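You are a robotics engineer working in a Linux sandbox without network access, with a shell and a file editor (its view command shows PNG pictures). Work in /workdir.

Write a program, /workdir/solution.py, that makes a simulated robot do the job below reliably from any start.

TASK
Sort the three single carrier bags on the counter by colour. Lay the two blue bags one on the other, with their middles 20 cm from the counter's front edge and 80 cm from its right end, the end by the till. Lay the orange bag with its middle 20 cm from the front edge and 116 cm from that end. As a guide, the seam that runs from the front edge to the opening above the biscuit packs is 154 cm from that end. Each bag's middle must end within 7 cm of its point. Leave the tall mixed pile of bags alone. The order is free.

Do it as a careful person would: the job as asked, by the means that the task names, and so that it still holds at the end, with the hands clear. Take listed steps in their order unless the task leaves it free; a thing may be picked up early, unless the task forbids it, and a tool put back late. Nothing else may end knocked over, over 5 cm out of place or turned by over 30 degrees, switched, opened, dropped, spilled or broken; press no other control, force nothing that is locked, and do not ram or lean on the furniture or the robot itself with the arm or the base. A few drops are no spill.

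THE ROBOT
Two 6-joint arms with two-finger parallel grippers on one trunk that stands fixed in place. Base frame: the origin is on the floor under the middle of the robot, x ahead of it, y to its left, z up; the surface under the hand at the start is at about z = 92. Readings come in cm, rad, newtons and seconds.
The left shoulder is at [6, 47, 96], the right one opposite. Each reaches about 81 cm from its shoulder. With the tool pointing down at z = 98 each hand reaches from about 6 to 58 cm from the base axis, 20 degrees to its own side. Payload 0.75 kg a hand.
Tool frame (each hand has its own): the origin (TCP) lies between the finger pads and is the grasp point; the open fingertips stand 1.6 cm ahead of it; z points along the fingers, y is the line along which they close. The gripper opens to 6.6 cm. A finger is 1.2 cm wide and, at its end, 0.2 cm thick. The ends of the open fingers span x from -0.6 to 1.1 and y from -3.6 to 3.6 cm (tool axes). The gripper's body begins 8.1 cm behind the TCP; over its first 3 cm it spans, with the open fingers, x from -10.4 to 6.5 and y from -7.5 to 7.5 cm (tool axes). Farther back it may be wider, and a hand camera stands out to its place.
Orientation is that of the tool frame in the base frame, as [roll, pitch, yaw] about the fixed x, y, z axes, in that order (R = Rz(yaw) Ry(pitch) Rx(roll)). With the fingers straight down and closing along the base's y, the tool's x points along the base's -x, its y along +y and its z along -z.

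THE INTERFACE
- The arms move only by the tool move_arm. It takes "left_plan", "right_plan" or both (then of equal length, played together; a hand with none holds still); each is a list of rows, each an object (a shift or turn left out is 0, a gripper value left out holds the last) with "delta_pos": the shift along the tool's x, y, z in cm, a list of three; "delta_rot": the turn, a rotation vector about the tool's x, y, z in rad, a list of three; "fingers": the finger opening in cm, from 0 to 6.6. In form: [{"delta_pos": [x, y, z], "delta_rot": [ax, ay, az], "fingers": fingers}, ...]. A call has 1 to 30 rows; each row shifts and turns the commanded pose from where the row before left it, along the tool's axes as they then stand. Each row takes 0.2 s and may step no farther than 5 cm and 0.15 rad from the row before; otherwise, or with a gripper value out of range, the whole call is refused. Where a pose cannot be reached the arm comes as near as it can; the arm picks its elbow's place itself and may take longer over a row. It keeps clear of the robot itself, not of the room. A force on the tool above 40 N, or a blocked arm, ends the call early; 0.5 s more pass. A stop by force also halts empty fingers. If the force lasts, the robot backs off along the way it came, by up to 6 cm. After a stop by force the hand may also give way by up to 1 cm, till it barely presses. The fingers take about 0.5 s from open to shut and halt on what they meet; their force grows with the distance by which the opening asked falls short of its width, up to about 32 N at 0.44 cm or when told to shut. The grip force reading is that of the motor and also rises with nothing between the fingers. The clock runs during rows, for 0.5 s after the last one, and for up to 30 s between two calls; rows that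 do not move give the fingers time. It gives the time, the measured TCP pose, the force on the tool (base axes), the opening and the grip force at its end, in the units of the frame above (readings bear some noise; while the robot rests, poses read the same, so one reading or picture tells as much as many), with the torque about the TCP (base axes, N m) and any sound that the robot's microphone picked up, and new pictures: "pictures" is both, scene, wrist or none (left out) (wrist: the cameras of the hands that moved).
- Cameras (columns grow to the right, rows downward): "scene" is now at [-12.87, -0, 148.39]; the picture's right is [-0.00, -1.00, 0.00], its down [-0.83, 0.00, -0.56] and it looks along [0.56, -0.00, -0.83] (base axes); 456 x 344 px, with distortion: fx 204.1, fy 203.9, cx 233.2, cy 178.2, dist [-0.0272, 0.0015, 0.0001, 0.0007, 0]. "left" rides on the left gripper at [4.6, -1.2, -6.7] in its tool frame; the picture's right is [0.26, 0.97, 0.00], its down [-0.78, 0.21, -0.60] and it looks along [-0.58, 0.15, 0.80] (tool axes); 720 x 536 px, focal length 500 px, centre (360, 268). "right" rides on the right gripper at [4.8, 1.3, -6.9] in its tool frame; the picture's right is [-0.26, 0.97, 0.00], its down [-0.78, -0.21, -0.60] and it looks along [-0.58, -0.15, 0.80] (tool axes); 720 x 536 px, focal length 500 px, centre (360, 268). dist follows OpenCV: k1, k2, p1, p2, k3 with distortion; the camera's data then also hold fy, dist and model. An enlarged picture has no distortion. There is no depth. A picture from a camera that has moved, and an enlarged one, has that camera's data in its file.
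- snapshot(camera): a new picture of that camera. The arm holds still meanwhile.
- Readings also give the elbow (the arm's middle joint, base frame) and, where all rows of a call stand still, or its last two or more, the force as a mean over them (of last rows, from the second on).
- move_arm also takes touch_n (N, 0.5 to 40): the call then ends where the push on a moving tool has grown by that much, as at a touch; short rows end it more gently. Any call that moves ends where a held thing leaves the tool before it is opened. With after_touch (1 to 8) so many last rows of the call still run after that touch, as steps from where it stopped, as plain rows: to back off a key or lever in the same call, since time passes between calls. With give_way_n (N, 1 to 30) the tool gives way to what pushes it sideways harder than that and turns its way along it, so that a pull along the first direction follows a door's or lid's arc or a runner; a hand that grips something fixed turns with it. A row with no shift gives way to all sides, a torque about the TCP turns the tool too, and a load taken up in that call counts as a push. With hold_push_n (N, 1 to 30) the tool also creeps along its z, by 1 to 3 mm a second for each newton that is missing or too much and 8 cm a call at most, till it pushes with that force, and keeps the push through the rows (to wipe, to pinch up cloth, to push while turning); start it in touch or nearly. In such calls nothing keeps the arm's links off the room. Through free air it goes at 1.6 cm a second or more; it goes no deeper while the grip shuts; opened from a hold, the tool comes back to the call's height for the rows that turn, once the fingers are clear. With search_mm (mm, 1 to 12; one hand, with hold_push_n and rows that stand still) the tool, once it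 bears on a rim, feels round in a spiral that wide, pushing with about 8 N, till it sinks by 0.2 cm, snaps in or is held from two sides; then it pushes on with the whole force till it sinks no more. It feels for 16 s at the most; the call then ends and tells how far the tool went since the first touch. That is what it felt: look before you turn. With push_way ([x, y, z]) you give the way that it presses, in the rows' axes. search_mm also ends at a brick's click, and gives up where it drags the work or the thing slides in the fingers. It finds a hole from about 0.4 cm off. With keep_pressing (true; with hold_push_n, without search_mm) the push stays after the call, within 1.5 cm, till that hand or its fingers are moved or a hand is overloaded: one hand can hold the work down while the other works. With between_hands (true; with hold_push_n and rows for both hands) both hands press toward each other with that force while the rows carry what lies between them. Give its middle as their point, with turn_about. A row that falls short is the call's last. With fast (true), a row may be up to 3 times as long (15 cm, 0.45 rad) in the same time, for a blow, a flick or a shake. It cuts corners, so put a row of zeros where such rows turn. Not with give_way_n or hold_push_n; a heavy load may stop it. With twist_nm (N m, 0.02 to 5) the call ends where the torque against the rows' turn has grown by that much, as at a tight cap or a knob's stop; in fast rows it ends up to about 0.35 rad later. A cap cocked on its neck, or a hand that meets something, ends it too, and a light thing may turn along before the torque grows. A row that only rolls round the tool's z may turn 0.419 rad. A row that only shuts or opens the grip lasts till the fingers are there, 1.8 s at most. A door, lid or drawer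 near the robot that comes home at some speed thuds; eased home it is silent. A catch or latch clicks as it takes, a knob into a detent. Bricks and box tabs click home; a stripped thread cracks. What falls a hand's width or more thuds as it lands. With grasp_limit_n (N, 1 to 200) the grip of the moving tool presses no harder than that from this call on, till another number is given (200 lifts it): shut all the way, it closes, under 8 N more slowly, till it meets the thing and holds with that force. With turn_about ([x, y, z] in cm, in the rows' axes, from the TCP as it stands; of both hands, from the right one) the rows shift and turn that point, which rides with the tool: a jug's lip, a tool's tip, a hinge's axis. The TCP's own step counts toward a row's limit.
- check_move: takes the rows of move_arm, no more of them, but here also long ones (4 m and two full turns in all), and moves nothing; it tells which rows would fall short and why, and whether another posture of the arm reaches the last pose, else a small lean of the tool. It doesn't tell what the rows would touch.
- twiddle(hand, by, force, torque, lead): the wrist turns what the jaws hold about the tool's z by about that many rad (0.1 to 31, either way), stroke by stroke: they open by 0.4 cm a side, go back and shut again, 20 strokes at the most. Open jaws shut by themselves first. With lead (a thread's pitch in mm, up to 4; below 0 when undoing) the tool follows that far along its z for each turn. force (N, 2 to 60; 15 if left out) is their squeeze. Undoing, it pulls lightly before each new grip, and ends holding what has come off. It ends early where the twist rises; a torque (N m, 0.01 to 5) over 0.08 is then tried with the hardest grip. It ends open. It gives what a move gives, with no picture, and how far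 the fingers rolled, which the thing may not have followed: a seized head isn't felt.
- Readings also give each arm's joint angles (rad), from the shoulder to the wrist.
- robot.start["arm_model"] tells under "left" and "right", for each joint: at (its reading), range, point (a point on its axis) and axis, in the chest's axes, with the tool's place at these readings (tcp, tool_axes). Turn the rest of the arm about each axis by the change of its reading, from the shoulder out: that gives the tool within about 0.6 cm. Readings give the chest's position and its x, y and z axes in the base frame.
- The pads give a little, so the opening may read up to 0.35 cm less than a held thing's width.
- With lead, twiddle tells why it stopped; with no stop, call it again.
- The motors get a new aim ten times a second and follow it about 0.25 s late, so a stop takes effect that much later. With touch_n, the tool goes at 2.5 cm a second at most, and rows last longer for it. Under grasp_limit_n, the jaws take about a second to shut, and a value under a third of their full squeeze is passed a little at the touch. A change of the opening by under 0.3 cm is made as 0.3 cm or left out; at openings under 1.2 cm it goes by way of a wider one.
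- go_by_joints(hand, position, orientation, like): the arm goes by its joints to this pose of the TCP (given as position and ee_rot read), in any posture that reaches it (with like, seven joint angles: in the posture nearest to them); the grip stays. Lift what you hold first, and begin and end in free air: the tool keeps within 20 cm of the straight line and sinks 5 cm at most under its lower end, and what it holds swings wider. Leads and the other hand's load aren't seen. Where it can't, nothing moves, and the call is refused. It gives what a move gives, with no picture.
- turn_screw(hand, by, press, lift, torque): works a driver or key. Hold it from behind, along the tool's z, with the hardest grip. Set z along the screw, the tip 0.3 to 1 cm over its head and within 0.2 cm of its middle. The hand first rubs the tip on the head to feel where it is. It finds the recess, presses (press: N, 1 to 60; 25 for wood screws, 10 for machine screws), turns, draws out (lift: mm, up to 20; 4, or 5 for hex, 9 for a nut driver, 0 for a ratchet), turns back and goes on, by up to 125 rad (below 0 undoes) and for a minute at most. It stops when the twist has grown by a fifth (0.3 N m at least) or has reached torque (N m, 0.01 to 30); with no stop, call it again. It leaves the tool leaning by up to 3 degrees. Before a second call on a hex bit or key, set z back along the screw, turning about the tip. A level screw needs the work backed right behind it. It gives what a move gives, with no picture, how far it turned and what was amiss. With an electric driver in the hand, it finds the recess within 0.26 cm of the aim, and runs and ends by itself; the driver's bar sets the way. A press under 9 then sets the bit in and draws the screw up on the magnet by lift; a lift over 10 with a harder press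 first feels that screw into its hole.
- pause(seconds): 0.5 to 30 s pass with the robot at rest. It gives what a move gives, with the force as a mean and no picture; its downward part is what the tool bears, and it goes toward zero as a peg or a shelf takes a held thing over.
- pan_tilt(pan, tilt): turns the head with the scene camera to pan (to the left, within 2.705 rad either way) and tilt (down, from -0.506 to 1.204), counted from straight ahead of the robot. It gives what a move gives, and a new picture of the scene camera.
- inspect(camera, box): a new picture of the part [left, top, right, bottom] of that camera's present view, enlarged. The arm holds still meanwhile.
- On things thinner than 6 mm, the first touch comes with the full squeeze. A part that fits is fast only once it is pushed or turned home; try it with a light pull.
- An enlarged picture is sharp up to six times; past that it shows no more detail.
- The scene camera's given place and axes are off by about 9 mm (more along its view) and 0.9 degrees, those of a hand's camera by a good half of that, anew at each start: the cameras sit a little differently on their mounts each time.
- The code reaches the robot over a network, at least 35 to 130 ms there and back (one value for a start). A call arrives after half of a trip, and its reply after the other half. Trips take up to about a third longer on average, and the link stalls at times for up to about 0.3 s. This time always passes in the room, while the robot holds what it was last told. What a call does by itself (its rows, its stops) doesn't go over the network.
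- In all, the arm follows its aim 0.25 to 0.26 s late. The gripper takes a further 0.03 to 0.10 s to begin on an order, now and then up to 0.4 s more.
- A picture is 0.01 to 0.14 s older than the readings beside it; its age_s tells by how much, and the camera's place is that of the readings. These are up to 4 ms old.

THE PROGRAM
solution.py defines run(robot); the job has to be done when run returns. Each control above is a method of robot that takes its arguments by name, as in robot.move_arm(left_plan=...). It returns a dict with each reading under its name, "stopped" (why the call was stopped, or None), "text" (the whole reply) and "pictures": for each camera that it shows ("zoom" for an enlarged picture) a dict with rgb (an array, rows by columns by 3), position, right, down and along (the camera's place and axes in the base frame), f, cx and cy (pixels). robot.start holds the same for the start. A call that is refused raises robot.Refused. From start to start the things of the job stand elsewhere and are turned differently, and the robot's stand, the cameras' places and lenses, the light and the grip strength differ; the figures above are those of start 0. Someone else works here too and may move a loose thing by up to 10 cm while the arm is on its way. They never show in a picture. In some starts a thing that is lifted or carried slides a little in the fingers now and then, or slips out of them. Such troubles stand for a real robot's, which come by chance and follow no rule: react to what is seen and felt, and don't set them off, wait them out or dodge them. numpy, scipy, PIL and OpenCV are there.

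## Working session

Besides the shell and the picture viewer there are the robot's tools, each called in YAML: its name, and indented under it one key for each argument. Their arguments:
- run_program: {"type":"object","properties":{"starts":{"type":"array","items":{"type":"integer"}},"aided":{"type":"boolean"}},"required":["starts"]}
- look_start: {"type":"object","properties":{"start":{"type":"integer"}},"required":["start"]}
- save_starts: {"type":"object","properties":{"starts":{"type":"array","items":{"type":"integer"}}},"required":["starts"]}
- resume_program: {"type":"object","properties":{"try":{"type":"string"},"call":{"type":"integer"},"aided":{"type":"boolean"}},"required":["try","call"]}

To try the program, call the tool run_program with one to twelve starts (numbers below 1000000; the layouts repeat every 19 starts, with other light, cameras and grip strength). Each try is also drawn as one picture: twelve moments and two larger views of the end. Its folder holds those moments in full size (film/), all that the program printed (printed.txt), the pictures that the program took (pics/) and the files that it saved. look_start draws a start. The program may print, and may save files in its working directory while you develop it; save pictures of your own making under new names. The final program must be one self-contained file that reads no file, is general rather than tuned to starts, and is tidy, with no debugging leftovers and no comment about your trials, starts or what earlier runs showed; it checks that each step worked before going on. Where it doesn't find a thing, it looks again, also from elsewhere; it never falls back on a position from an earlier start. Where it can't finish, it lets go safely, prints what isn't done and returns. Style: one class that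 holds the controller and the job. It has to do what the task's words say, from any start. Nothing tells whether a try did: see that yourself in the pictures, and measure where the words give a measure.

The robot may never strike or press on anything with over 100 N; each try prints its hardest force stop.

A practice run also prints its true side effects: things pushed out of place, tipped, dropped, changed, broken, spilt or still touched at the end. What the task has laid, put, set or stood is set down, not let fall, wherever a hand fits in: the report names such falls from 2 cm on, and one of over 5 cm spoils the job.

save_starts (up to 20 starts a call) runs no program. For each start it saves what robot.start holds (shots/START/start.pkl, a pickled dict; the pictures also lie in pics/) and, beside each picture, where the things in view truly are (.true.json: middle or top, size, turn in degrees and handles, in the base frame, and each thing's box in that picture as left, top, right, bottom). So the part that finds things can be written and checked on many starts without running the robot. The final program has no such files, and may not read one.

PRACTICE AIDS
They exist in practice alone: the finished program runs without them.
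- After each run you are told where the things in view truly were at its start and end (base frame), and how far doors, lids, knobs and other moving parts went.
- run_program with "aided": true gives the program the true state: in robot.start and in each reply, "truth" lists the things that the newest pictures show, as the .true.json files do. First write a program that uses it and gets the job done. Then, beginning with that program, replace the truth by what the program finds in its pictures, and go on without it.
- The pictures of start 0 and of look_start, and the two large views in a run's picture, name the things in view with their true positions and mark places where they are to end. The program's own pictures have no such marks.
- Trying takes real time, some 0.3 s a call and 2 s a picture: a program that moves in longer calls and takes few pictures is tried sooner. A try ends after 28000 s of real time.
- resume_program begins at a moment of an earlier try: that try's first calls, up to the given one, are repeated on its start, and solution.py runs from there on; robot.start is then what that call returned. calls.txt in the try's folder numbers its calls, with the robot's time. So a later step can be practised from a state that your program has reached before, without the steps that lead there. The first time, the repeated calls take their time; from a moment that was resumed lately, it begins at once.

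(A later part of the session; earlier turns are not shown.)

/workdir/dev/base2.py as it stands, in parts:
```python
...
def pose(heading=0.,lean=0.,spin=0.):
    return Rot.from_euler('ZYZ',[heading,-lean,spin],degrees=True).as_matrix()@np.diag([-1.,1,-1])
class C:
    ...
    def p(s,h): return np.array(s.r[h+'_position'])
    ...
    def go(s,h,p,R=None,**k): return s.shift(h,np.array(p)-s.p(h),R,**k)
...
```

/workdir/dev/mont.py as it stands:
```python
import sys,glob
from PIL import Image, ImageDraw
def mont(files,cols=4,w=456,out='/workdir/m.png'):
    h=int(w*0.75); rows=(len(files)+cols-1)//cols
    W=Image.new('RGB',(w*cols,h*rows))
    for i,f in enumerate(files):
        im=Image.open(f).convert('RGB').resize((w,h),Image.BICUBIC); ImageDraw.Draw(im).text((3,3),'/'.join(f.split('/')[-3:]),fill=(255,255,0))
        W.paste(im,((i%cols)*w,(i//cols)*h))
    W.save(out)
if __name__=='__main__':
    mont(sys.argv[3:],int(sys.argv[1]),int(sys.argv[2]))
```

View /workdir/m.png

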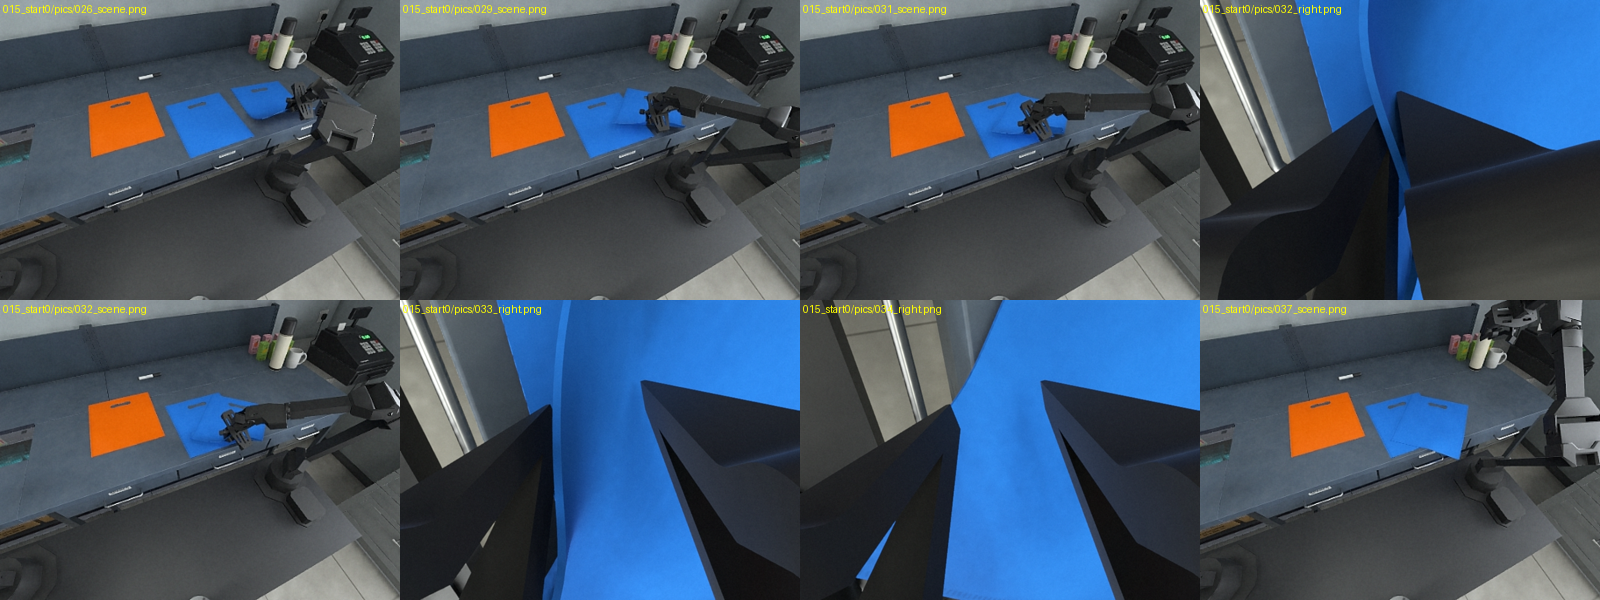

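```bash
cd /workdir; cat dev/base2.py > solution.py; cat >> solution.py <<'EOF'
def run(robot):
    b=C(robot); D={'truth':robot.start.get('truth')}
    for h,y in (('left',52),('right',-50)):
        b.go(h,[b.p(h)[0],b.p(h)[1],116])
        b.go(h,[32,y,128],pose(0,45,0),fingers=0)
    for k,(pan,tilt) in dict(L=(0.6,0.75),M=(0.05,0.8),W=(-0.5,0.8),R=(-0.95,0.65)).items():
        D[k]=robot.pan_tilt(pan=pan,tilt=tilt)
        if k in 'LR':
            D[k+'z']=robot.inspect(camera='scene',box=[114,86,342,258])
    pickle.dump(D,open('D.pkl','wb'))
EOF
```

```text
(no output)
```

run_program:
  starts: [1,5,12,15,17,7]
  aided: true

```text
start 1: the program ran to its end; ended at 12 s after 10 calls; force stops 0; side effects: none; picture: runs/016_start1/film.png
truly, at the start (base frame, cm): carrier bag middle [58.0, 1.0, 92.1], its own corners [[39.4, 15.7, 92.1], [39.4, -13.7, 92.1], [73.4, -13.8, 92.1], [73.4, 15.7, 92.1]], 100% lying open; packing counter top [64.0, -37.5, 92.0], turned -90.0 degrees; carrier bag middle [60.0, -34.0, 92.1], its own corners [[41.1, -19.6, 92.1], [41.7, -49.1, 92.1], [75.6, -48.5, 92.1], [75.1, -19.0, 92.1]], 100% lying open; carrier bag middle [43.0, -69.0, 92.1], its own corners [[24.0, -54.8, 92.1], [24.8, -84.3, 92.1], [58.8, -83.3, 92.1], [58.0, -53.8, 92.1]], 100% lying open; stationery drawer middle [34.2, -36.5, 82.8], slid to 0.0 (shut 0.0, open 25.0)
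truly, at the end (base frame, cm): carrier bag middle [58.0, 1.0, 92.1], its own corners [[39.4, 15.7, 92.1], [39.4, -13.7, 92.1], [73.4, -13.8, 92.1], [73.4, 15.7, 92.1]], 100% lying open; packing counter top [64.0, -37.5, 92.0], turned -90.0 degrees; carrier bag middle [60.0, -34.0, 92.1], its own corners [[41.1, -19.6, 92.1], [41.7, -49.1, 92.1], [75.6, -48.5, 92.1], [75.1, -19.0, 92.1]], 100% lying open; carrier bag middle [43.0, -69.0, 92.1], its own corners [[24.0, -54.8, 92.1], [24.8, -84.3, 92.1], [58.8, -83.3, 92.1], [58.0, -53.8, 92.1]], 100% lying open
truly, parts that move: stationery drawer slides from 0 (shut) to 250 (open) mm: 0 at the start, 0 to 0 on the way, 0 at the end

start 5: the program ran to its end; ended at 12 s after 10 calls; force stops 0; side effects: none; picture: runs/016_start5/film.png
truly, at the start (base frame, cm): carrier bag middle [58.0, -4.0, 92.1], its own corners [[39.4, 10.7, 92.1], [39.4, -18.7, 92.1], [73.4, -18.8, 92.1], [73.4, 10.7, 92.1]], 100% lying open; packing counter top [64.0, -42.5, 92.0], turned -90.0 degrees; carrier bag middle [60.0, -39.0, 92.1], its own corners [[41.1, -24.6, 92.1], [41.7, -54.1, 92.1], [75.6, -53.5, 92.1], [75.1, -24.0, 92.1]], 100% lying open; carrier bag middle [43.0, -74.0, 92.1], its own corners [[24.0, -59.8, 92.1], [24.8, -89.3, 92.1], [58.8, -88.3, 92.1], [58.0, -58.8, 92.1]], 100% lying open; stationery drawer middle [34.2, -41.5, 82.8], slid to 0.0 (shut 0.0, open 25.0)
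truly, at the end (base frame, cm): carrier bag middle [58.0, -4.0, 92.1], its own corners [[39.4, 10.7, 92.1], [39.4, -18.7, 92.1], [73.4, -18.8, 92.1], [73.4, 10.7, 92.1]], 100% lying open; packing counter top [64.0, -42.5, 92.0], turned -90.0 degrees; carrier bag middle [60.0, -39.0, 92.1], its own corners [[41.1, -24.6, 92.1], [41.7, -54.1, 92.1], [75.6, -53.5, 92.1], [75.1, -24.0, 92.1]], 100% lying open; carrier bag middle [43.0, -74.0, 92.1], its own corners [[24.0, -59.8, 92.1], [24.8, -89.3, 92.1], [58.8, -88.3, 92.1], [58.0, -58.8, 92.1]], 100% lying open
truly, parts that move: stationery drawer slides from 0 (shut) to 250 (open) mm: 0 at the start, 0 to 0 on the way, 0 at the end

start 12: the program ran to its end; ended at 14 s after 10 calls; force stops 0; side effects: none; picture: runs/016_start12/film.png
truly, at the start (base frame, cm): carrier bag middle [63.0, 1.0, 92.1], its own corners [[44.4, 15.7, 92.1], [44.4, -13.7, 92.1], [78.4, -13.8, 92.1], [78.4, 15.7, 92.1]], 100% lying open; packing counter top [69.0, -37.5, 92.0], turned -90.0 degrees; carrier bag middle [65.0, -34.0, 92.1], its own corners [[46.1, -19.6, 92.1], [46.7, -49.1, 92.1], [80.6, -48.5, 92.1], [80.1, -19.0, 92.1]], 100% lying open; carrier bag middle [48.0, -69.0, 92.1], its own corners [[29.0, -54.8, 92.1], [29.8, -84.3, 92.1], [63.8, -83.3, 92.1], [63.0, -53.8, 92.1]], 100% lying open; spares drawer middle [39.2, 9.0, 82.8], slid to 0.0 (shut 0.0, open 25.0); stationery drawer middle [39.2, -36.5, 82.8], slid to 0.0 (shut 0.0, open 25.0)
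truly, at the end (base frame, cm): carrier bag middle [63.0, 1.0, 92.1], its own corners [[44.4, 15.7, 92.1], [44.4, -13.7, 92.1], [78.4, -13.8, 92.1], [78.4, 15.7, 92.1]], 100% lying open; packing counter top [69.0, -37.5, 92.0], turned -90.0 degrees; carrier bag middle [65.0, -34.0, 92.1], its own corners [[46.1, -19.6, 92.1], [46.7, -49.1, 92.1], [80.6, -48.5, 92.1], [80.1, -19.0, 92.1]], 100% lying open; carrier bag middle [48.0, -69.0, 92.1], its own corners [[29.0, -54.8, 92.1], [29.8, -84.3, 92.1], [63.8, -83.3, 92.1], [63.0, -53.8, 92.1]], 100% lying open
truly, parts that move: spares drawer slides from 0 (shut) to 250 (open) mm: 0 at the start, 0 to 0 on the way, 0 at the end; stationery drawer slides from 0 (shut) to 250 (open) mm: 0 at the start, 0 to 0 on the way, 0 at the end

start 15: the program ran to its end; ended at 14 s after 10 calls; force stops 0; side effects: none; picture: runs/016_start15/film.png
truly, at the start (base frame, cm): carrier bag middle [63.0, 6.0, 92.1], its own corners [[44.4, 20.7, 92.1], [44.4, -8.7, 92.1], [78.4, -8.8, 92.1], [78.4, 20.7, 92.1]], 100% lying open; packing counter top [69.0, -32.5, 92.0], turned -90.0 degrees; carrier bag middle [65.0, -29.0, 92.1], its own corners [[46.1, -14.6, 92.1], [46.7, -44.1, 92.1], [80.6, -43.5, 92.1], [80.1, -14.0, 92.1]], 100% lying open; carrier bag middle [48.0, -64.0, 92.1], its own corners [[29.0, -49.8, 92.1], [29.8, -79.3, 92.1], [63.8, -78.3, 92.1], [63.0, -48.8, 92.1]], 100% lying open; stationery drawer middle [39.2, -31.5, 82.8], slid to 0.0 (shut 0.0, open 25.0); spares drawer middle [39.2, 14.0, 82.8], slid to 0.0 (shut 0.0, open 25.0)
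truly, at the end (base frame, cm): carrier bag middle [63.0, 6.0, 92.1], its own corners [[44.4, 20.7, 92.1], [44.4, -8.7, 92.1], [78.4, -8.8, 92.1], [78.4, 20.7, 92.1]], 100% lying open; packing counter top [69.0, -32.5, 92.0], turned -90.0 degrees; carrier bag middle [65.0, -29.0, 92.1], its own corners [[46.1, -14.6, 92.1], [46.7, -44.1, 92.1], [80.6, -43.5, 92.1], [80.1, -14.0, 92.1]], 100% lying open; carrier bag middle [48.0, -64.0, 92.1], its own corners [[29.0, -49.8, 92.1], [29.8, -79.3, 92.1], [63.8, -78.3, 92.1], [63.0, -48.8, 92.1]], 100% lying open
truly, parts that move: stationery drawer slides from 0 (shut) to 250 (open) mm: 0 at the start, 0 to 0 on the way, 0 at the end; spares drawer slides from 0 (shut) to 250 (open) mm: 0 at the start, 0 to 0 on the way, 0 at the end

start 17: the program ran to its end; ended at 11 s after 10 calls; force stops 0; side effects: none; picture: runs/016_start17/film.png
truly, at the start (base frame, cm): carrier bag middle [58.0, -4.0, 92.1], its own corners [[39.4, 10.7, 92.1], [39.4, -18.7, 92.1], [73.4, -18.8, 92.1], [73.4, 10.7, 92.1]], 100% lying open; packing counter top [64.0, -42.5, 92.0], turned -90.0 degrees; carrier bag middle [60.0, -39.0, 92.1], its own corners [[41.1, -24.6, 92.1], [41.7, -54.1, 92.1], [75.6, -53.5, 92.1], [75.1, -24.0, 92.1]], 100% lying open; carrier bag middle [43.0, -74.0, 92.1], its own corners [[24.0, -59.8, 92.1], [24.8, -89.3, 92.1], [58.8, -88.3, 92.1], [58.0, -58.8, 92.1]], 100% lying open; stationery drawer middle [34.2, -41.5, 82.8], slid to 0.0 (shut 0.0, open 25.0)
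truly, at the end (base frame, cm): carrier bag middle [58.0, -4.0, 92.1], its own corners [[39.4, 10.7, 92.1], [39.4, -18.7, 92.1], [73.4, -18.8, 92.1], [73.4, 10.7, 92.1]], 100% lying open; packing counter top [64.0, -42.5, 92.0], turned -90.0 degrees; carrier bag middle [60.0, -39.0, 92.1], its own corners [[41.1, -24.6, 92.1], [41.7, -54.1, 92.1], [75.6, -53.5, 92.1], [75.1, -24.0, 92.1]], 100% lying open; carrier bag middle [43.0, -74.0, 92.1], its own corners [[24.0, -59.8, 92.1], [24.8, -89.3, 92.1], [58.8, -88.3, 92.1], [58.0, -58.8, 92.1]], 100% lying open
truly, parts that move: stationery drawer slides from 0 (shut) to 250 (open) mm: 0 at the start, 0 to 0 on the way, 0 at the end

start 7: the program ran to its end; ended at 13 s after 10 calls; force stops 0; side effects: none; picture: runs/016_start7/film.png
truly, at the start (base frame, cm): carrier bag middle [58.0, 6.0, 92.1], its own corners [[39.4, 20.7, 92.1], [39.4, -8.8, 92.1], [73.4, -8.8, 92.1], [73.4, 20.7, 92.1]], 100% lying open; packing counter top [64.0, -32.5, 92.0], turned -90.0 degrees; carrier bag middle [60.0, -29.0, 92.1], its own corners [[41.1, -14.6, 92.1], [41.6, -44.1, 92.1], [75.6, -43.5, 92.1], [75.1, -14.0, 92.1]], 100% lying open; carrier bag middle [43.0, -64.0, 92.1], its own corners [[24.0, -49.8, 92.1], [24.8, -79.3, 92.1], [58.8, -78.3, 92.1], [58.0, -48.8, 92.1]], 100% lying open; spares drawer middle [34.2, 14.0, 82.8], slid to 0.0 (shut 0.0, open 25.0); stationery drawer middle [34.2, -31.5, 82.8], slid to 0.0 (shut 0.0, open 25.0)
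truly, at the end (base frame, cm): carrier bag middle [58.0, 6.0, 92.1], its own corners [[39.4, 20.7, 92.1], [39.4, -8.8, 92.1], [73.4, -8.8, 92.1], [73.4, 20.7, 92.1]], 100% lying open; packing counter top [64.0, -32.5, 92.0], turned -90.0 degrees; carrier bag middle [60.0, -29.0, 92.1], its own corners [[41.1, -14.6, 92.1], [41.6, -44.1, 92.1], [75.6, -43.5, 92.1], [75.1, -14.0, 92.1]], 100% lying open; carrier bag middle [43.0, -64.0, 92.1], its own corners [[24.0, -49.8, 92.1], [24.8, -79.3, 92.1], [58.8, -78.3, 92.1], [58.0, -48.8, 92.1]], 100% lying open
truly, parts that move: spares drawer slides from 0 (shut) to 250 (open) mm: 0 at the start, 0 to 0 on the way, 0 at the end; stationery drawer slides from 0 (shut) to 250 (open) mm: 0 at the start, 0 to 0 on the way, 0 at the end
```

```bash
cd /workdir; python3 dev/mont.py 6 320 $(for d in $(ls -d runs/* | tail -6); do ls $d/pics/*.png | tail -n 6; done)
```

```text
(no output)
```

View /workdir/m.png

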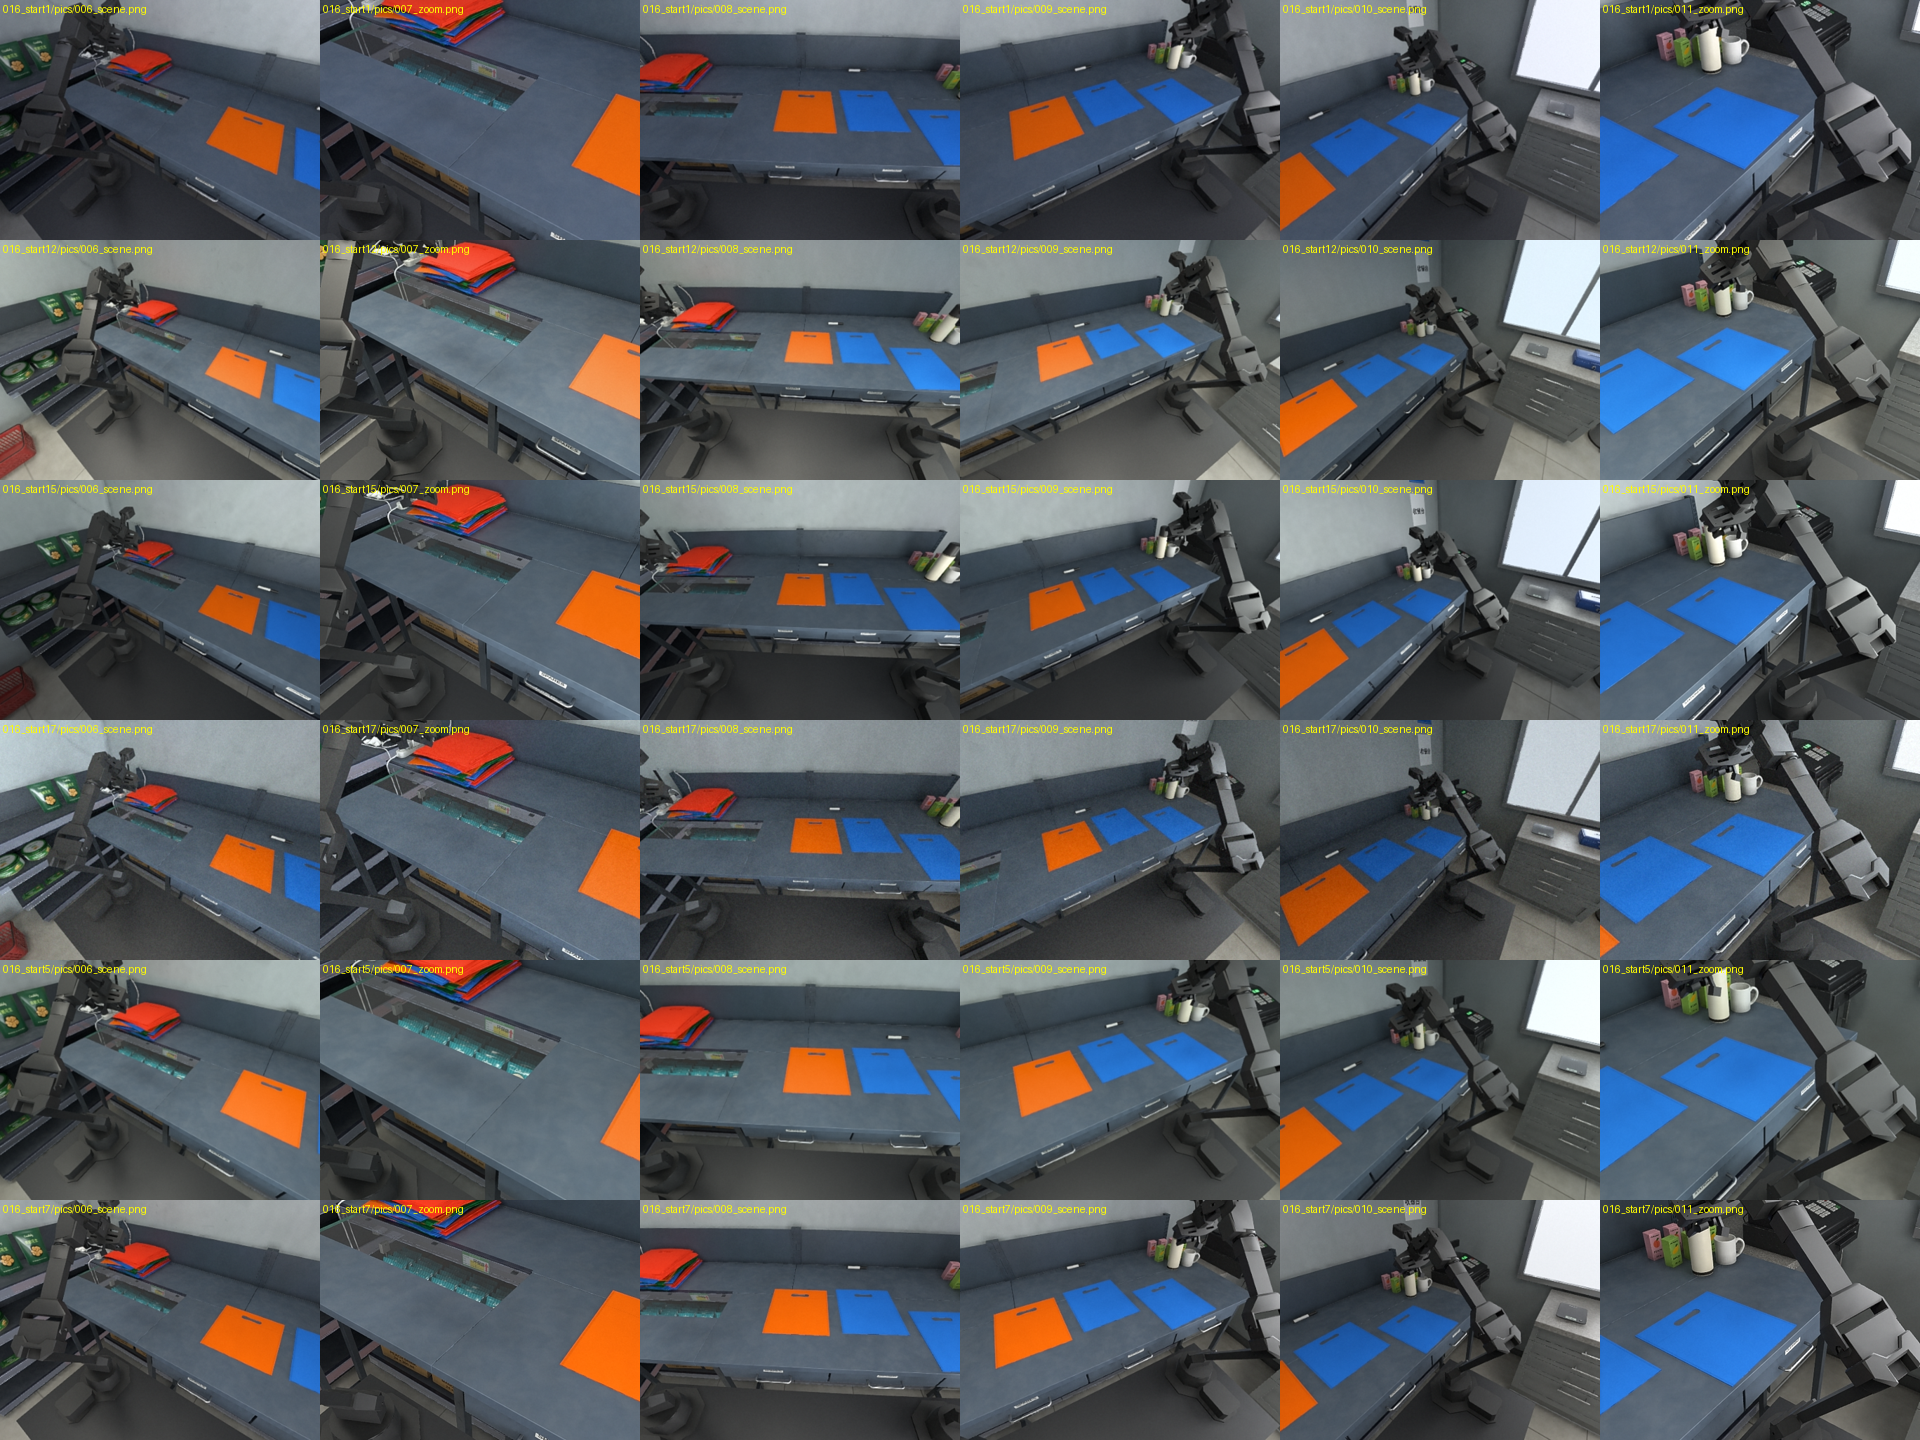

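```bash
cd /workdir; ls; ls dev runs; cat dev/base2.py; cat dev/util.py; cat solution.py | tail -60
```

```text
dev
m.png
pics
runs
shots
solution.py
start0
dev:
base.py
base2.py
k2.py
kin.py
mont.py
util.py

runs:
002_start1
003_start0
004_start0
005_start0
006_start0
006_start4
007_start4
008_start4
009_start0
009_start4
010_start0
010_start4
011_start0
011_start4
012_start0
013_start0
014_start0
015_start0
016_start1
016_start12
016_start15
016_start17
016_start5
016_start7
import numpy as np, pickle, cv2
from scipy.spatial.transform import Rotation as Rot
_log=open('log.txt','w')
def print(*a):
    _log.write(' '.join(str(x) for x in a)+'\n'); _log.flush()
def pose(heading=0.,lean=0.,spin=0.):
    return Rot.from_euler('ZYZ',[heading,-lean,spin],degrees=True).as_matrix()@np.diag([-1.,1,-1])
class C:
    def __init__(s,robot): s.robot=robot; s.r=robot.start; s.last={}; s.v=True
    def p(s,h): return np.array(s.r[h+'_position'])
    def R(s,h): return Rot.from_euler('xyz',s.r[h+'_ee_rot']).as_matrix()
    def shift(s,h,d,R=None,step=4.,n=1,fingers=None,**k):
        R0=s.R(h); d=np.array(d,float); rv=np.zeros(3) if R is None else Rot.from_matrix(R0.T@R).as_rotvec()
        n=max(n,int(np.ceil(max(np.linalg.norm(d)/step,np.linalg.norm(rv)/0.12))))
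        rows=[]
        for i in range(n):
            row={'delta_pos':((R0@Rot.from_rotvec(rv*i/n).as_matrix()).T@d/n).tolist(),'delta_rot':(rv/n).tolist()}
            if fingers is not None: row['fingers']=fingers
            rows.append(row)
        tgt=s.p(h)+d
        r=s.r=s.robot.move_arm(**{h+'_plan':rows},**k)
        if s.v:
            extra=[l[:170] for l in r['text'].split('\n') if not l.startswith(('time','left_','right_','chest','head pan','left joints','right joints'))]
            print(h[0],tgt.round(1),'->',s.p(h).round(1),'Fz',r[h+'_contact_force'][2],'op',r[h+'_opening'],extra or '')
            s.tb()
        return r
    def go(s,h,p,R=None,**k): return s.shift(h,np.array(p)-s.p(h),R,**k)
    def bags(s): return [x for x in s.r.get('truth',[]) if x['name']=='carrier bag']
    def bag(s,xy): return min(s.bags(),key=lambda x:np.linalg.norm(np.array(x['centre'][:2])-xy))
    def tb(s):
        for x in s.bags():
            k=str(np.round(np.array(x['centre'])*2))+str(np.round(x['own_corners']))
            c=np.array(x['own_corners']); d=c[3]-c[0]+c[2]-c[1]
            if k not in s.last: print('      bag',x['centre'],'yaw %.0f'%np.degrees(np.arctan2(d[1],d[0])),'c0',c[0],'z',c[:,2],x['lies_open'],'top',x['top_z'])
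            s.last[k]=1
    def drag(s,h,a,d,R,push=5,fingers=0):
        s.go(h,[*s.p(h)[:2],max(99,s.p(h)[2])],fingers=fingers)
        s.go(h,[*a,98],R)
        s.go(h,[*a,94],R,n=4)
        s.shift(h,[0,0,0],n=6,hold_push_n=push)
        s.shift(h,[*d,0],step=1.2,hold_push_n=push)
        s.shift(h,[0,0,6],n=3)
def drag2(b,h,a,d,spin0,turn,push=5,fingers=0):
    b.v=False
    b.go(h,[*b.p(h)[:2],max(99,b.p(h)[2])],fingers=fingers)
    b.go(h,[*a,98],pose(0,0,spin0))
    b.go(h,[*a,94],pose(0,0,spin0),n=4)
    b.shift(h,[0,0,0],n=6,hold_push_n=push)
    b.v=True
    b.shift(h,[*d,0],Rot.from_euler('z',turn,degrees=True).as_matrix()@b.R(h),step=1.2,n=int(abs(turn)/4)+1,hold_push_n=push)
    b.shift(h,[0,0,6],n=3)
import numpy as np, cv2, pickle, json
from PIL import Image
def project(p,P):
    d=np.asarray(P,float)-p['position']
    z=d@p['along']; x=d@p['right']/z; y=d@p['down']/z
    if 'dist' in p:
        k1,k2,p1,p2,k3=p['dist']; r2=x*x+y*y
        g=1+k1*r2+k2*r2*r2+k3*r2**3
        x,y=x*g+2*p1*x*y+p2*(r2+2*x*x), y*g+p1*(r2+2*y*y)+2*p2*x*y
    u=p['f']*x+p['cx']; v=p.get('fy',p['f'])*y+p['cy']
    u[z<1]=-1e4
    return u,v
def ortho(p,x0=10,x1=110,y0=-130,y1=90,s=8,z=92):
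    X,Y=np.meshgrid(x1-np.arange(int((x1-x0)*s))/s,y1-np.arange(int((y1-y0)*s))/s,indexing='ij')
    u,v=project(p,np.stack([X,Y,np.full_like(X,z)],-1))
    return cv2.remap(p['rgb'],u.astype('f4'),v.astype('f4'),cv2.INTER_CUBIC)
def load(f):
    p={k:(np.array(v) if isinstance(v,list) else v) for k,v in json.load(open(f[:-4]+'.json')).items()}
    p['rgb']=np.array(Image.open(f).convert('RGB')); return p
from scipy.spatial.transform import Rotation as Rot
_log=open('log.txt','w')
def print(*a):
    _log.write(' '.join(str(x) for x in a)+'\n'); _log.flush()
def pose(heading=0.,lean=0.,spin=0.):
    return Rot.from_euler('ZYZ',[heading,-lean,spin],degrees=True).as_matrix()@np.diag([-1.,1,-1])
class C:
    def __init__(s,robot): s.robot=robot; s.r=robot.start; s.last={}; s.v=True
    def p(s,h): return np.array(s.r[h+'_position'])
    def R(s,h): return Rot.from_euler('xyz',s.r[h+'_ee_rot']).as_matrix()
    def shift(s,h,d,R=None,step=4.,n=1,fingers=None,**k):
        R0=s.R(h); d=np.array(d,float); rv=np.zeros(3) if R is None else Rot.from_matrix(R0.T@R).as_rotvec()
        n=max(n,int(np.ceil(max(np.linalg.norm(d)/step,np.linalg.norm(rv)/0.12))))
        rows=[]
        for i in range(n):
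            row={'delta_pos':((R0@Rot.from_rotvec(rv*i/n).as_matrix()).T@d/n).tolist(),'delta_rot':(rv/n).tolist()}
            if fingers is not None: row['fingers']=fingers
            rows.append(row)
        tgt=s.p(h)+d
        r=s.r=s.robot.move_arm(**{h+'_plan':rows},**k)
        if s.v:
            extra=[l[:170] for l in r['text'].split('\n') if not l.startswith(('time','left_','right_','chest','head pan','left joints','right joints'))]
            print(h[0],tgt.round(1),'->',s.p(h).round(1),'Fz',r[h+'_contact_force'][2],'op',r[h+'_opening'],extra or '')
            s.tb()
        return r
    def go(s,h,p,R=None,**k): return s.shift(h,np.array(p)-s.p(h),R,**k)
    def bags(s): return [x for x in s.r.get('truth',[]) if x['name']=='carrier bag']
    def bag(s,xy): return min(s.bags(),key=lambda x:np.linalg.norm(np.array(x['centre'][:2])-xy))
    def tb(s):
        for x in s.bags():
            k=str(np.round(np.array(x['centre'])*2))+str(np.round(x['own_corners']))
            c=np.array(x['own_corners']); d=c[3]-c[0]+c[2]-c[1]
            if k not in s.last: print('      bag',x['centre'],'yaw %.0f'%np.degrees(np.arctan2(d[1],d[0])),'c0',c[0],'z',c[:,2],x['lies_open'],'top',x['top_z'])
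            s.last[k]=1
    def drag(s,h,a,d,R,push=5,fingers=0):
        s.go(h,[*s.p(h)[:2],max(99,s.p(h)[2])],fingers=fingers)
        s.go(h,[*a,98],R)
        s.go(h,[*a,94],R,n=4)
        s.shift(h,[0,0,0],n=6,hold_push_n=push)
        s.shift(h,[*d,0],step=1.2,hold_push_n=push)
        s.shift(h,[0,0,6],n=3)
def drag2(b,h,a,d,spin0,turn,push=5,fingers=0):
    b.v=False
    b.go(h,[*b.p(h)[:2],max(99,b.p(h)[2])],fingers=fingers)
    b.go(h,[*a,98],pose(0,0,spin0))
    b.go(h,[*a,94],pose(0,0,spin0),n=4)
    b.shift(h,[0,0,0],n=6,hold_push_n=push)
    b.v=True
    b.shift(h,[*d,0],Rot.from_euler('z',turn,degrees=True).as_matrix()@b.R(h),step=1.2,n=int(abs(turn)/4)+1,hold_push_n=push)
    b.shift(h,[0,0,6],n=3)
def run(robot):
    b=C(robot); D={'truth':robot.start.get('truth')}
    for h,y in (('left',52),('right',-50)):
        b.go(h,[b.p(h)[0],b.p(h)[1],116])
        b.go(h,[32,y,128],pose(0,45,0),fingers=0)
    for k,(pan,tilt) in dict(L=(0.6,0.75),M=(0.05,0.8),W=(-0.5,0.8),R=(-0.95,0.65)).items():
        D[k]=robot.pan_tilt(pan=pan,tilt=tilt)
        if k in 'LR':
            D[k+'z']=robot.inspect(camera='scene',box=[114,86,342,258])
    pickle.dump(D,open('D.pkl','wb'))
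```

View /workdir/start0/pics/000_scene.png

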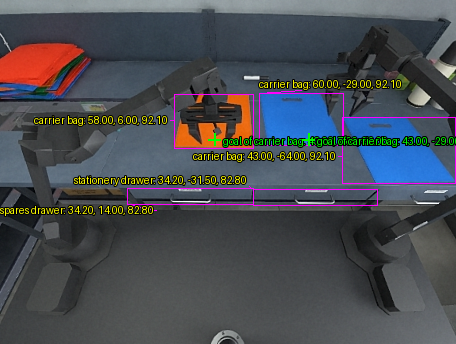

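```bash
cd /workdir; ls runs/016_start1 runs/016_start1/pics runs/015_start0; cat runs/015_start0/log.txt; cat dev/mont.py; cat shots/0/pics/*scene.true.json | head -c 5000
```

```text
runs/015_start0:
calls.txt
film
film.png
log.txt
pics
printed.txt
solution.py

runs/016_start1:
D.pkl
calls.txt
film
film.png
log.txt
pics
printed.txt
solution.py

runs/016_start1/pics:
000_left.json
000_left.png
000_right.json
000_right.png
000_scene.json
000_scene.png
006_scene.json
006_scene.png
007_zoom.json
007_zoom.png
008_scene.json
008_scene.png
009_scene.json
009_scene.png
010_scene.json
010_scene.png
011_zoom.json
011_zoom.png
      bag [58.0, 6.0, 92.1] yaw 0 c0 [39.4 20.7 92.1] z [92.1 92.1 92.1 92.1] 1.0 top 92.1
      bag [43.3, -29.0, 92.1] yaw 1 c0 [ 24.4 -14.6  92.1] z [92.1 92.1 92.1 92.1] 1.0 top 92.1
      bag [35.6, -63.8, 92.2] yaw 1 c0 [ 16.7 -49.6  92.5] z [92.5 92.4 92.1 92.1] 1.0 top 93.5
r [ 18.8 -64.   96.3] -> [ 18.9 -63.8  95.9] Fz -11.2 op 0.16 
      bag [35.4, -63.6, 92.8] yaw 0 c0 [ 17.3 -49.   96.5] z [96.5 95.5 92.1 92.1] 1.0 top 97.3
r [ 29. -63.  98.] -> [ 28.4 -62.9  98. ] Fz -4.0 op 0.16 
      bag [43.3, -64.2, 93.2] yaw -6 c0 [ 27.8 -47.9  98.3] z [98.3 97.9 92.1 92.1] 1.0 top 99.5
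r [ 29. -56.  98.] -> [ 29.6 -56.6  98.1] Fz 0.1 op 0.16 
      bag [43.6, -61.2, 93.2] yaw -19 c0 [ 32.1 -41.6  98.1] z [98.1 98.6 92.1 92.1] 1.0 top 99.4
r [ 29. -49.  98.] -> [ 29.1 -49.   98.1] Fz 2.2 op 0.16 
      bag [41.8, -56.4, 93.2] yaw -31 c0 [ 34.  -34.7  97.3] z [97.3 99.6 92.1 92.1] 1.0 top 99.8
r [ 29. -42.  98.] -> [ 28.6 -42.   97.8] Fz -7.7 op 0.16 
      bag [40.0, -51.5, 93.2] yaw -40 c0 [ 35.3 -28.6  96.3] z [ 96.3 100.8  92.1  92.1] 1.0 top 100.8
r [ 29. -35.  98.] -> [ 29.1 -35.   98. ] Fz -7.0 op 0.16 
      bag [38.7, -46.5, 93.4] yaw -51 c0 [ 37.8 -23.   95.7] z [ 95.7 102.3  92.1  92.1] 1.0 top 102.3
r [ 27. -31.  98.] -> [ 27.3 -31.   98.1] Fz 3.2 op 0.16 
      bag [38.1, -41.0, 93.5] yaw -45 c0 [ 34.5 -18.   96.6] z [ 96.6 103.6  92.1  92.3] 1.0 top 103.6
r [ 26.  -31.   94.5] -> [ 26.  -30.8  95. ] Fz 7.6 op 0.16 
      bag [43.2, -29.0, 92.1] yaw 1 c0 [ 24.4 -14.6  92.1] z [92.1 92.1 92.1 92.1] 1.0 top 92.1
      bag [37.8, -40.7, 92.8] yaw -42 c0 [ 32.8 -17.6  93.8] z [93.8 99.6 92.1 92.3] 1.0 top 99.6
r [ 26.  -30.8  95. ] -> [ 26.  -30.8  95. ] Fz -0.2 op 2.96 
      bag [43.3, -29.1, 92.1] yaw 2 c0 [ 24.3 -14.8  92.1] z [92.1 92.1 92.1 92.1] 1.0 top 92.1
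      bag [38.0, -40.9, 92.7] yaw -41 c0 [ 33.  -17.7  93.3] z [93.3 98.  92.1 92.3] 1.0 top 98.0
r [ 22.  -30.8  97. ] -> [ 22.  -30.8  96.5] Fz -1.0 op 2.96 
      bag [37.8, -40.8, 92.2] yaw -40 c0 [ 32.9 -17.6  92.3] z [92.3 90.5 92.1 92.3] 1.0 top 92.4
r [ 22.  -30.8 106.5] -> [ 21.9 -30.8 106. ] Fz -8.9 op 2.96 
r [ 32. -50. 128.] -> [ 31.8 -50.4 128.2] Fz -14.8 op 2.96 
import sys,glob
from PIL import Image, ImageDraw
def mont(files,cols=4,w=456,out='/workdir/m.png'):
    h=int(w*0.75); rows=(len(files)+cols-1)//cols
    W=Image.new('RGB',(w*cols,h*rows))
    for i,f in enumerate(files):
        im=Image.open(f).convert('RGB').resize((w,h),Image.BICUBIC); ImageDraw.Draw(im).text((3,3),'/'.join(f.split('/')[-3:]),fill=(255,255,0))
        W.paste(im,((i%cols)*w,(i//cols)*h))
    W.save(out)
if __name__=='__main__':
    mont(sys.argv[3:],int(sys.argv[1]),int(sys.argv[2]))
{"time_s": 0.0, "things": [{"name": "carrier bag", "centre": [58.0, 6.0, 92.1], "corners": [[73.4, -8.8, 92.1], [73.4, 20.7, 92.1], [39.4, 20.7, 92.1], [39.4, -8.8, 92.1]], "top_z": 92.1, "own_corners": [[39.4, 20.7, 92.1], [39.4, -8.8, 92.1], [73.4, -8.8, 92.1], [73.4, 20.7, 92.1]], "lies_open": 1.0, "box": [174, 94, 253, 148]}, {"name": "packing counter", "top": [64.0, -32.5, 92.0], "size": [151.0, 80.0], "yaw": -90.0}, {"name": "carrier bag", "centre": [60.0, -29.0, 92.1], "corners": [[75.6, -43.5, 92.1], [75.1, -14.0, 92.1], [41.1, -14.6, 92.1], [41.6, -44.1, 92.1]], "top_z": 92.1, "own_corners": [[41.1, -14.6, 92.1], [41.6, -44.1, 92.1], [75.6, -43.5, 92.1], [75.1, -14.0, 92.1]], "lies_open": 1.0, "box": [259, 93, 343, 145]}, {"name": "carrier bag", "centre": [43.0, -64.0, 92.1], "corners": [[58.8, -78.3, 92.1], [58.0, -48.8, 92.1], [24.0, -49.8, 92.1], [24.8, -79.3, 92.1]], "top_z": 92.1, "own_corners":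 [[24.0, -49.8, 92.1], [24.8, -79.3, 92.1], [58.8, -78.3, 92.1], [58.0, -48.8, 92.1]], "lies_open": 1.0, "box": [342, 117, 455, 183]}, {"name": "spares drawer", "centre": [34.2, 14.0, 82.8], "handles": [[21.2, 14.0, 82.8]], "moves": "slides", "axis": [-1.0, 0.0, 0.0], "now": 0.0, "shut_open": [0.0, 25.0], "box": [127, 188, 253, 204]}, {"name": "stationery drawer", "centre": [34.2, -31.5, 82.8], "handles": [[21.2, -31.5, 82.8]], "moves": "slides", "axis": [-1.0, 0.0, 0.0], "now": 0.0, "shut_open": [0.0, 25.0], "box": [253, 189, 377, 205]}]}
```

```bash
cd /workdir; python3 dev/mont.py 3 620 runs/016_start1/pics/006_scene.png runs/016_start1/pics/007_zoom.png runs/016_start1/pics/008_scene.png runs/016_start1/pics/009_scene.png runs/016_start1/pics/010_scene.png runs/016_start1/pics/011_zoom.png; cat runs/016_start1/pics/007_zoom.json; echo; cat runs/016_start1/pics/009_scene.json
```

```text
{"position": [-13.08, 5.2, 150.32], "right": [0.5636, -0.8261, 0.0], "down": [-0.5636, -0.3845, -0.7311], "along": [0.604, 0.412, -0.6823], "f": 459.5, "cx": 238.7, "cy": 185.9, "age_s": 0.036}
{"position": [-12.83, -4.28, 149.89], "right": [-0.4779, -0.8784, 0.0], "down": [-0.6291, 0.3423, -0.6979], "along": [0.613, -0.3335, -0.7162], "f": 232.4, "cx": 233.2, "cy": 178.2, "fy": 232.2, "dist": [-0.0272, 0.0015, 0.0001, 0.0007, 0], "model": "radial", "age_s": 0.037}
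```

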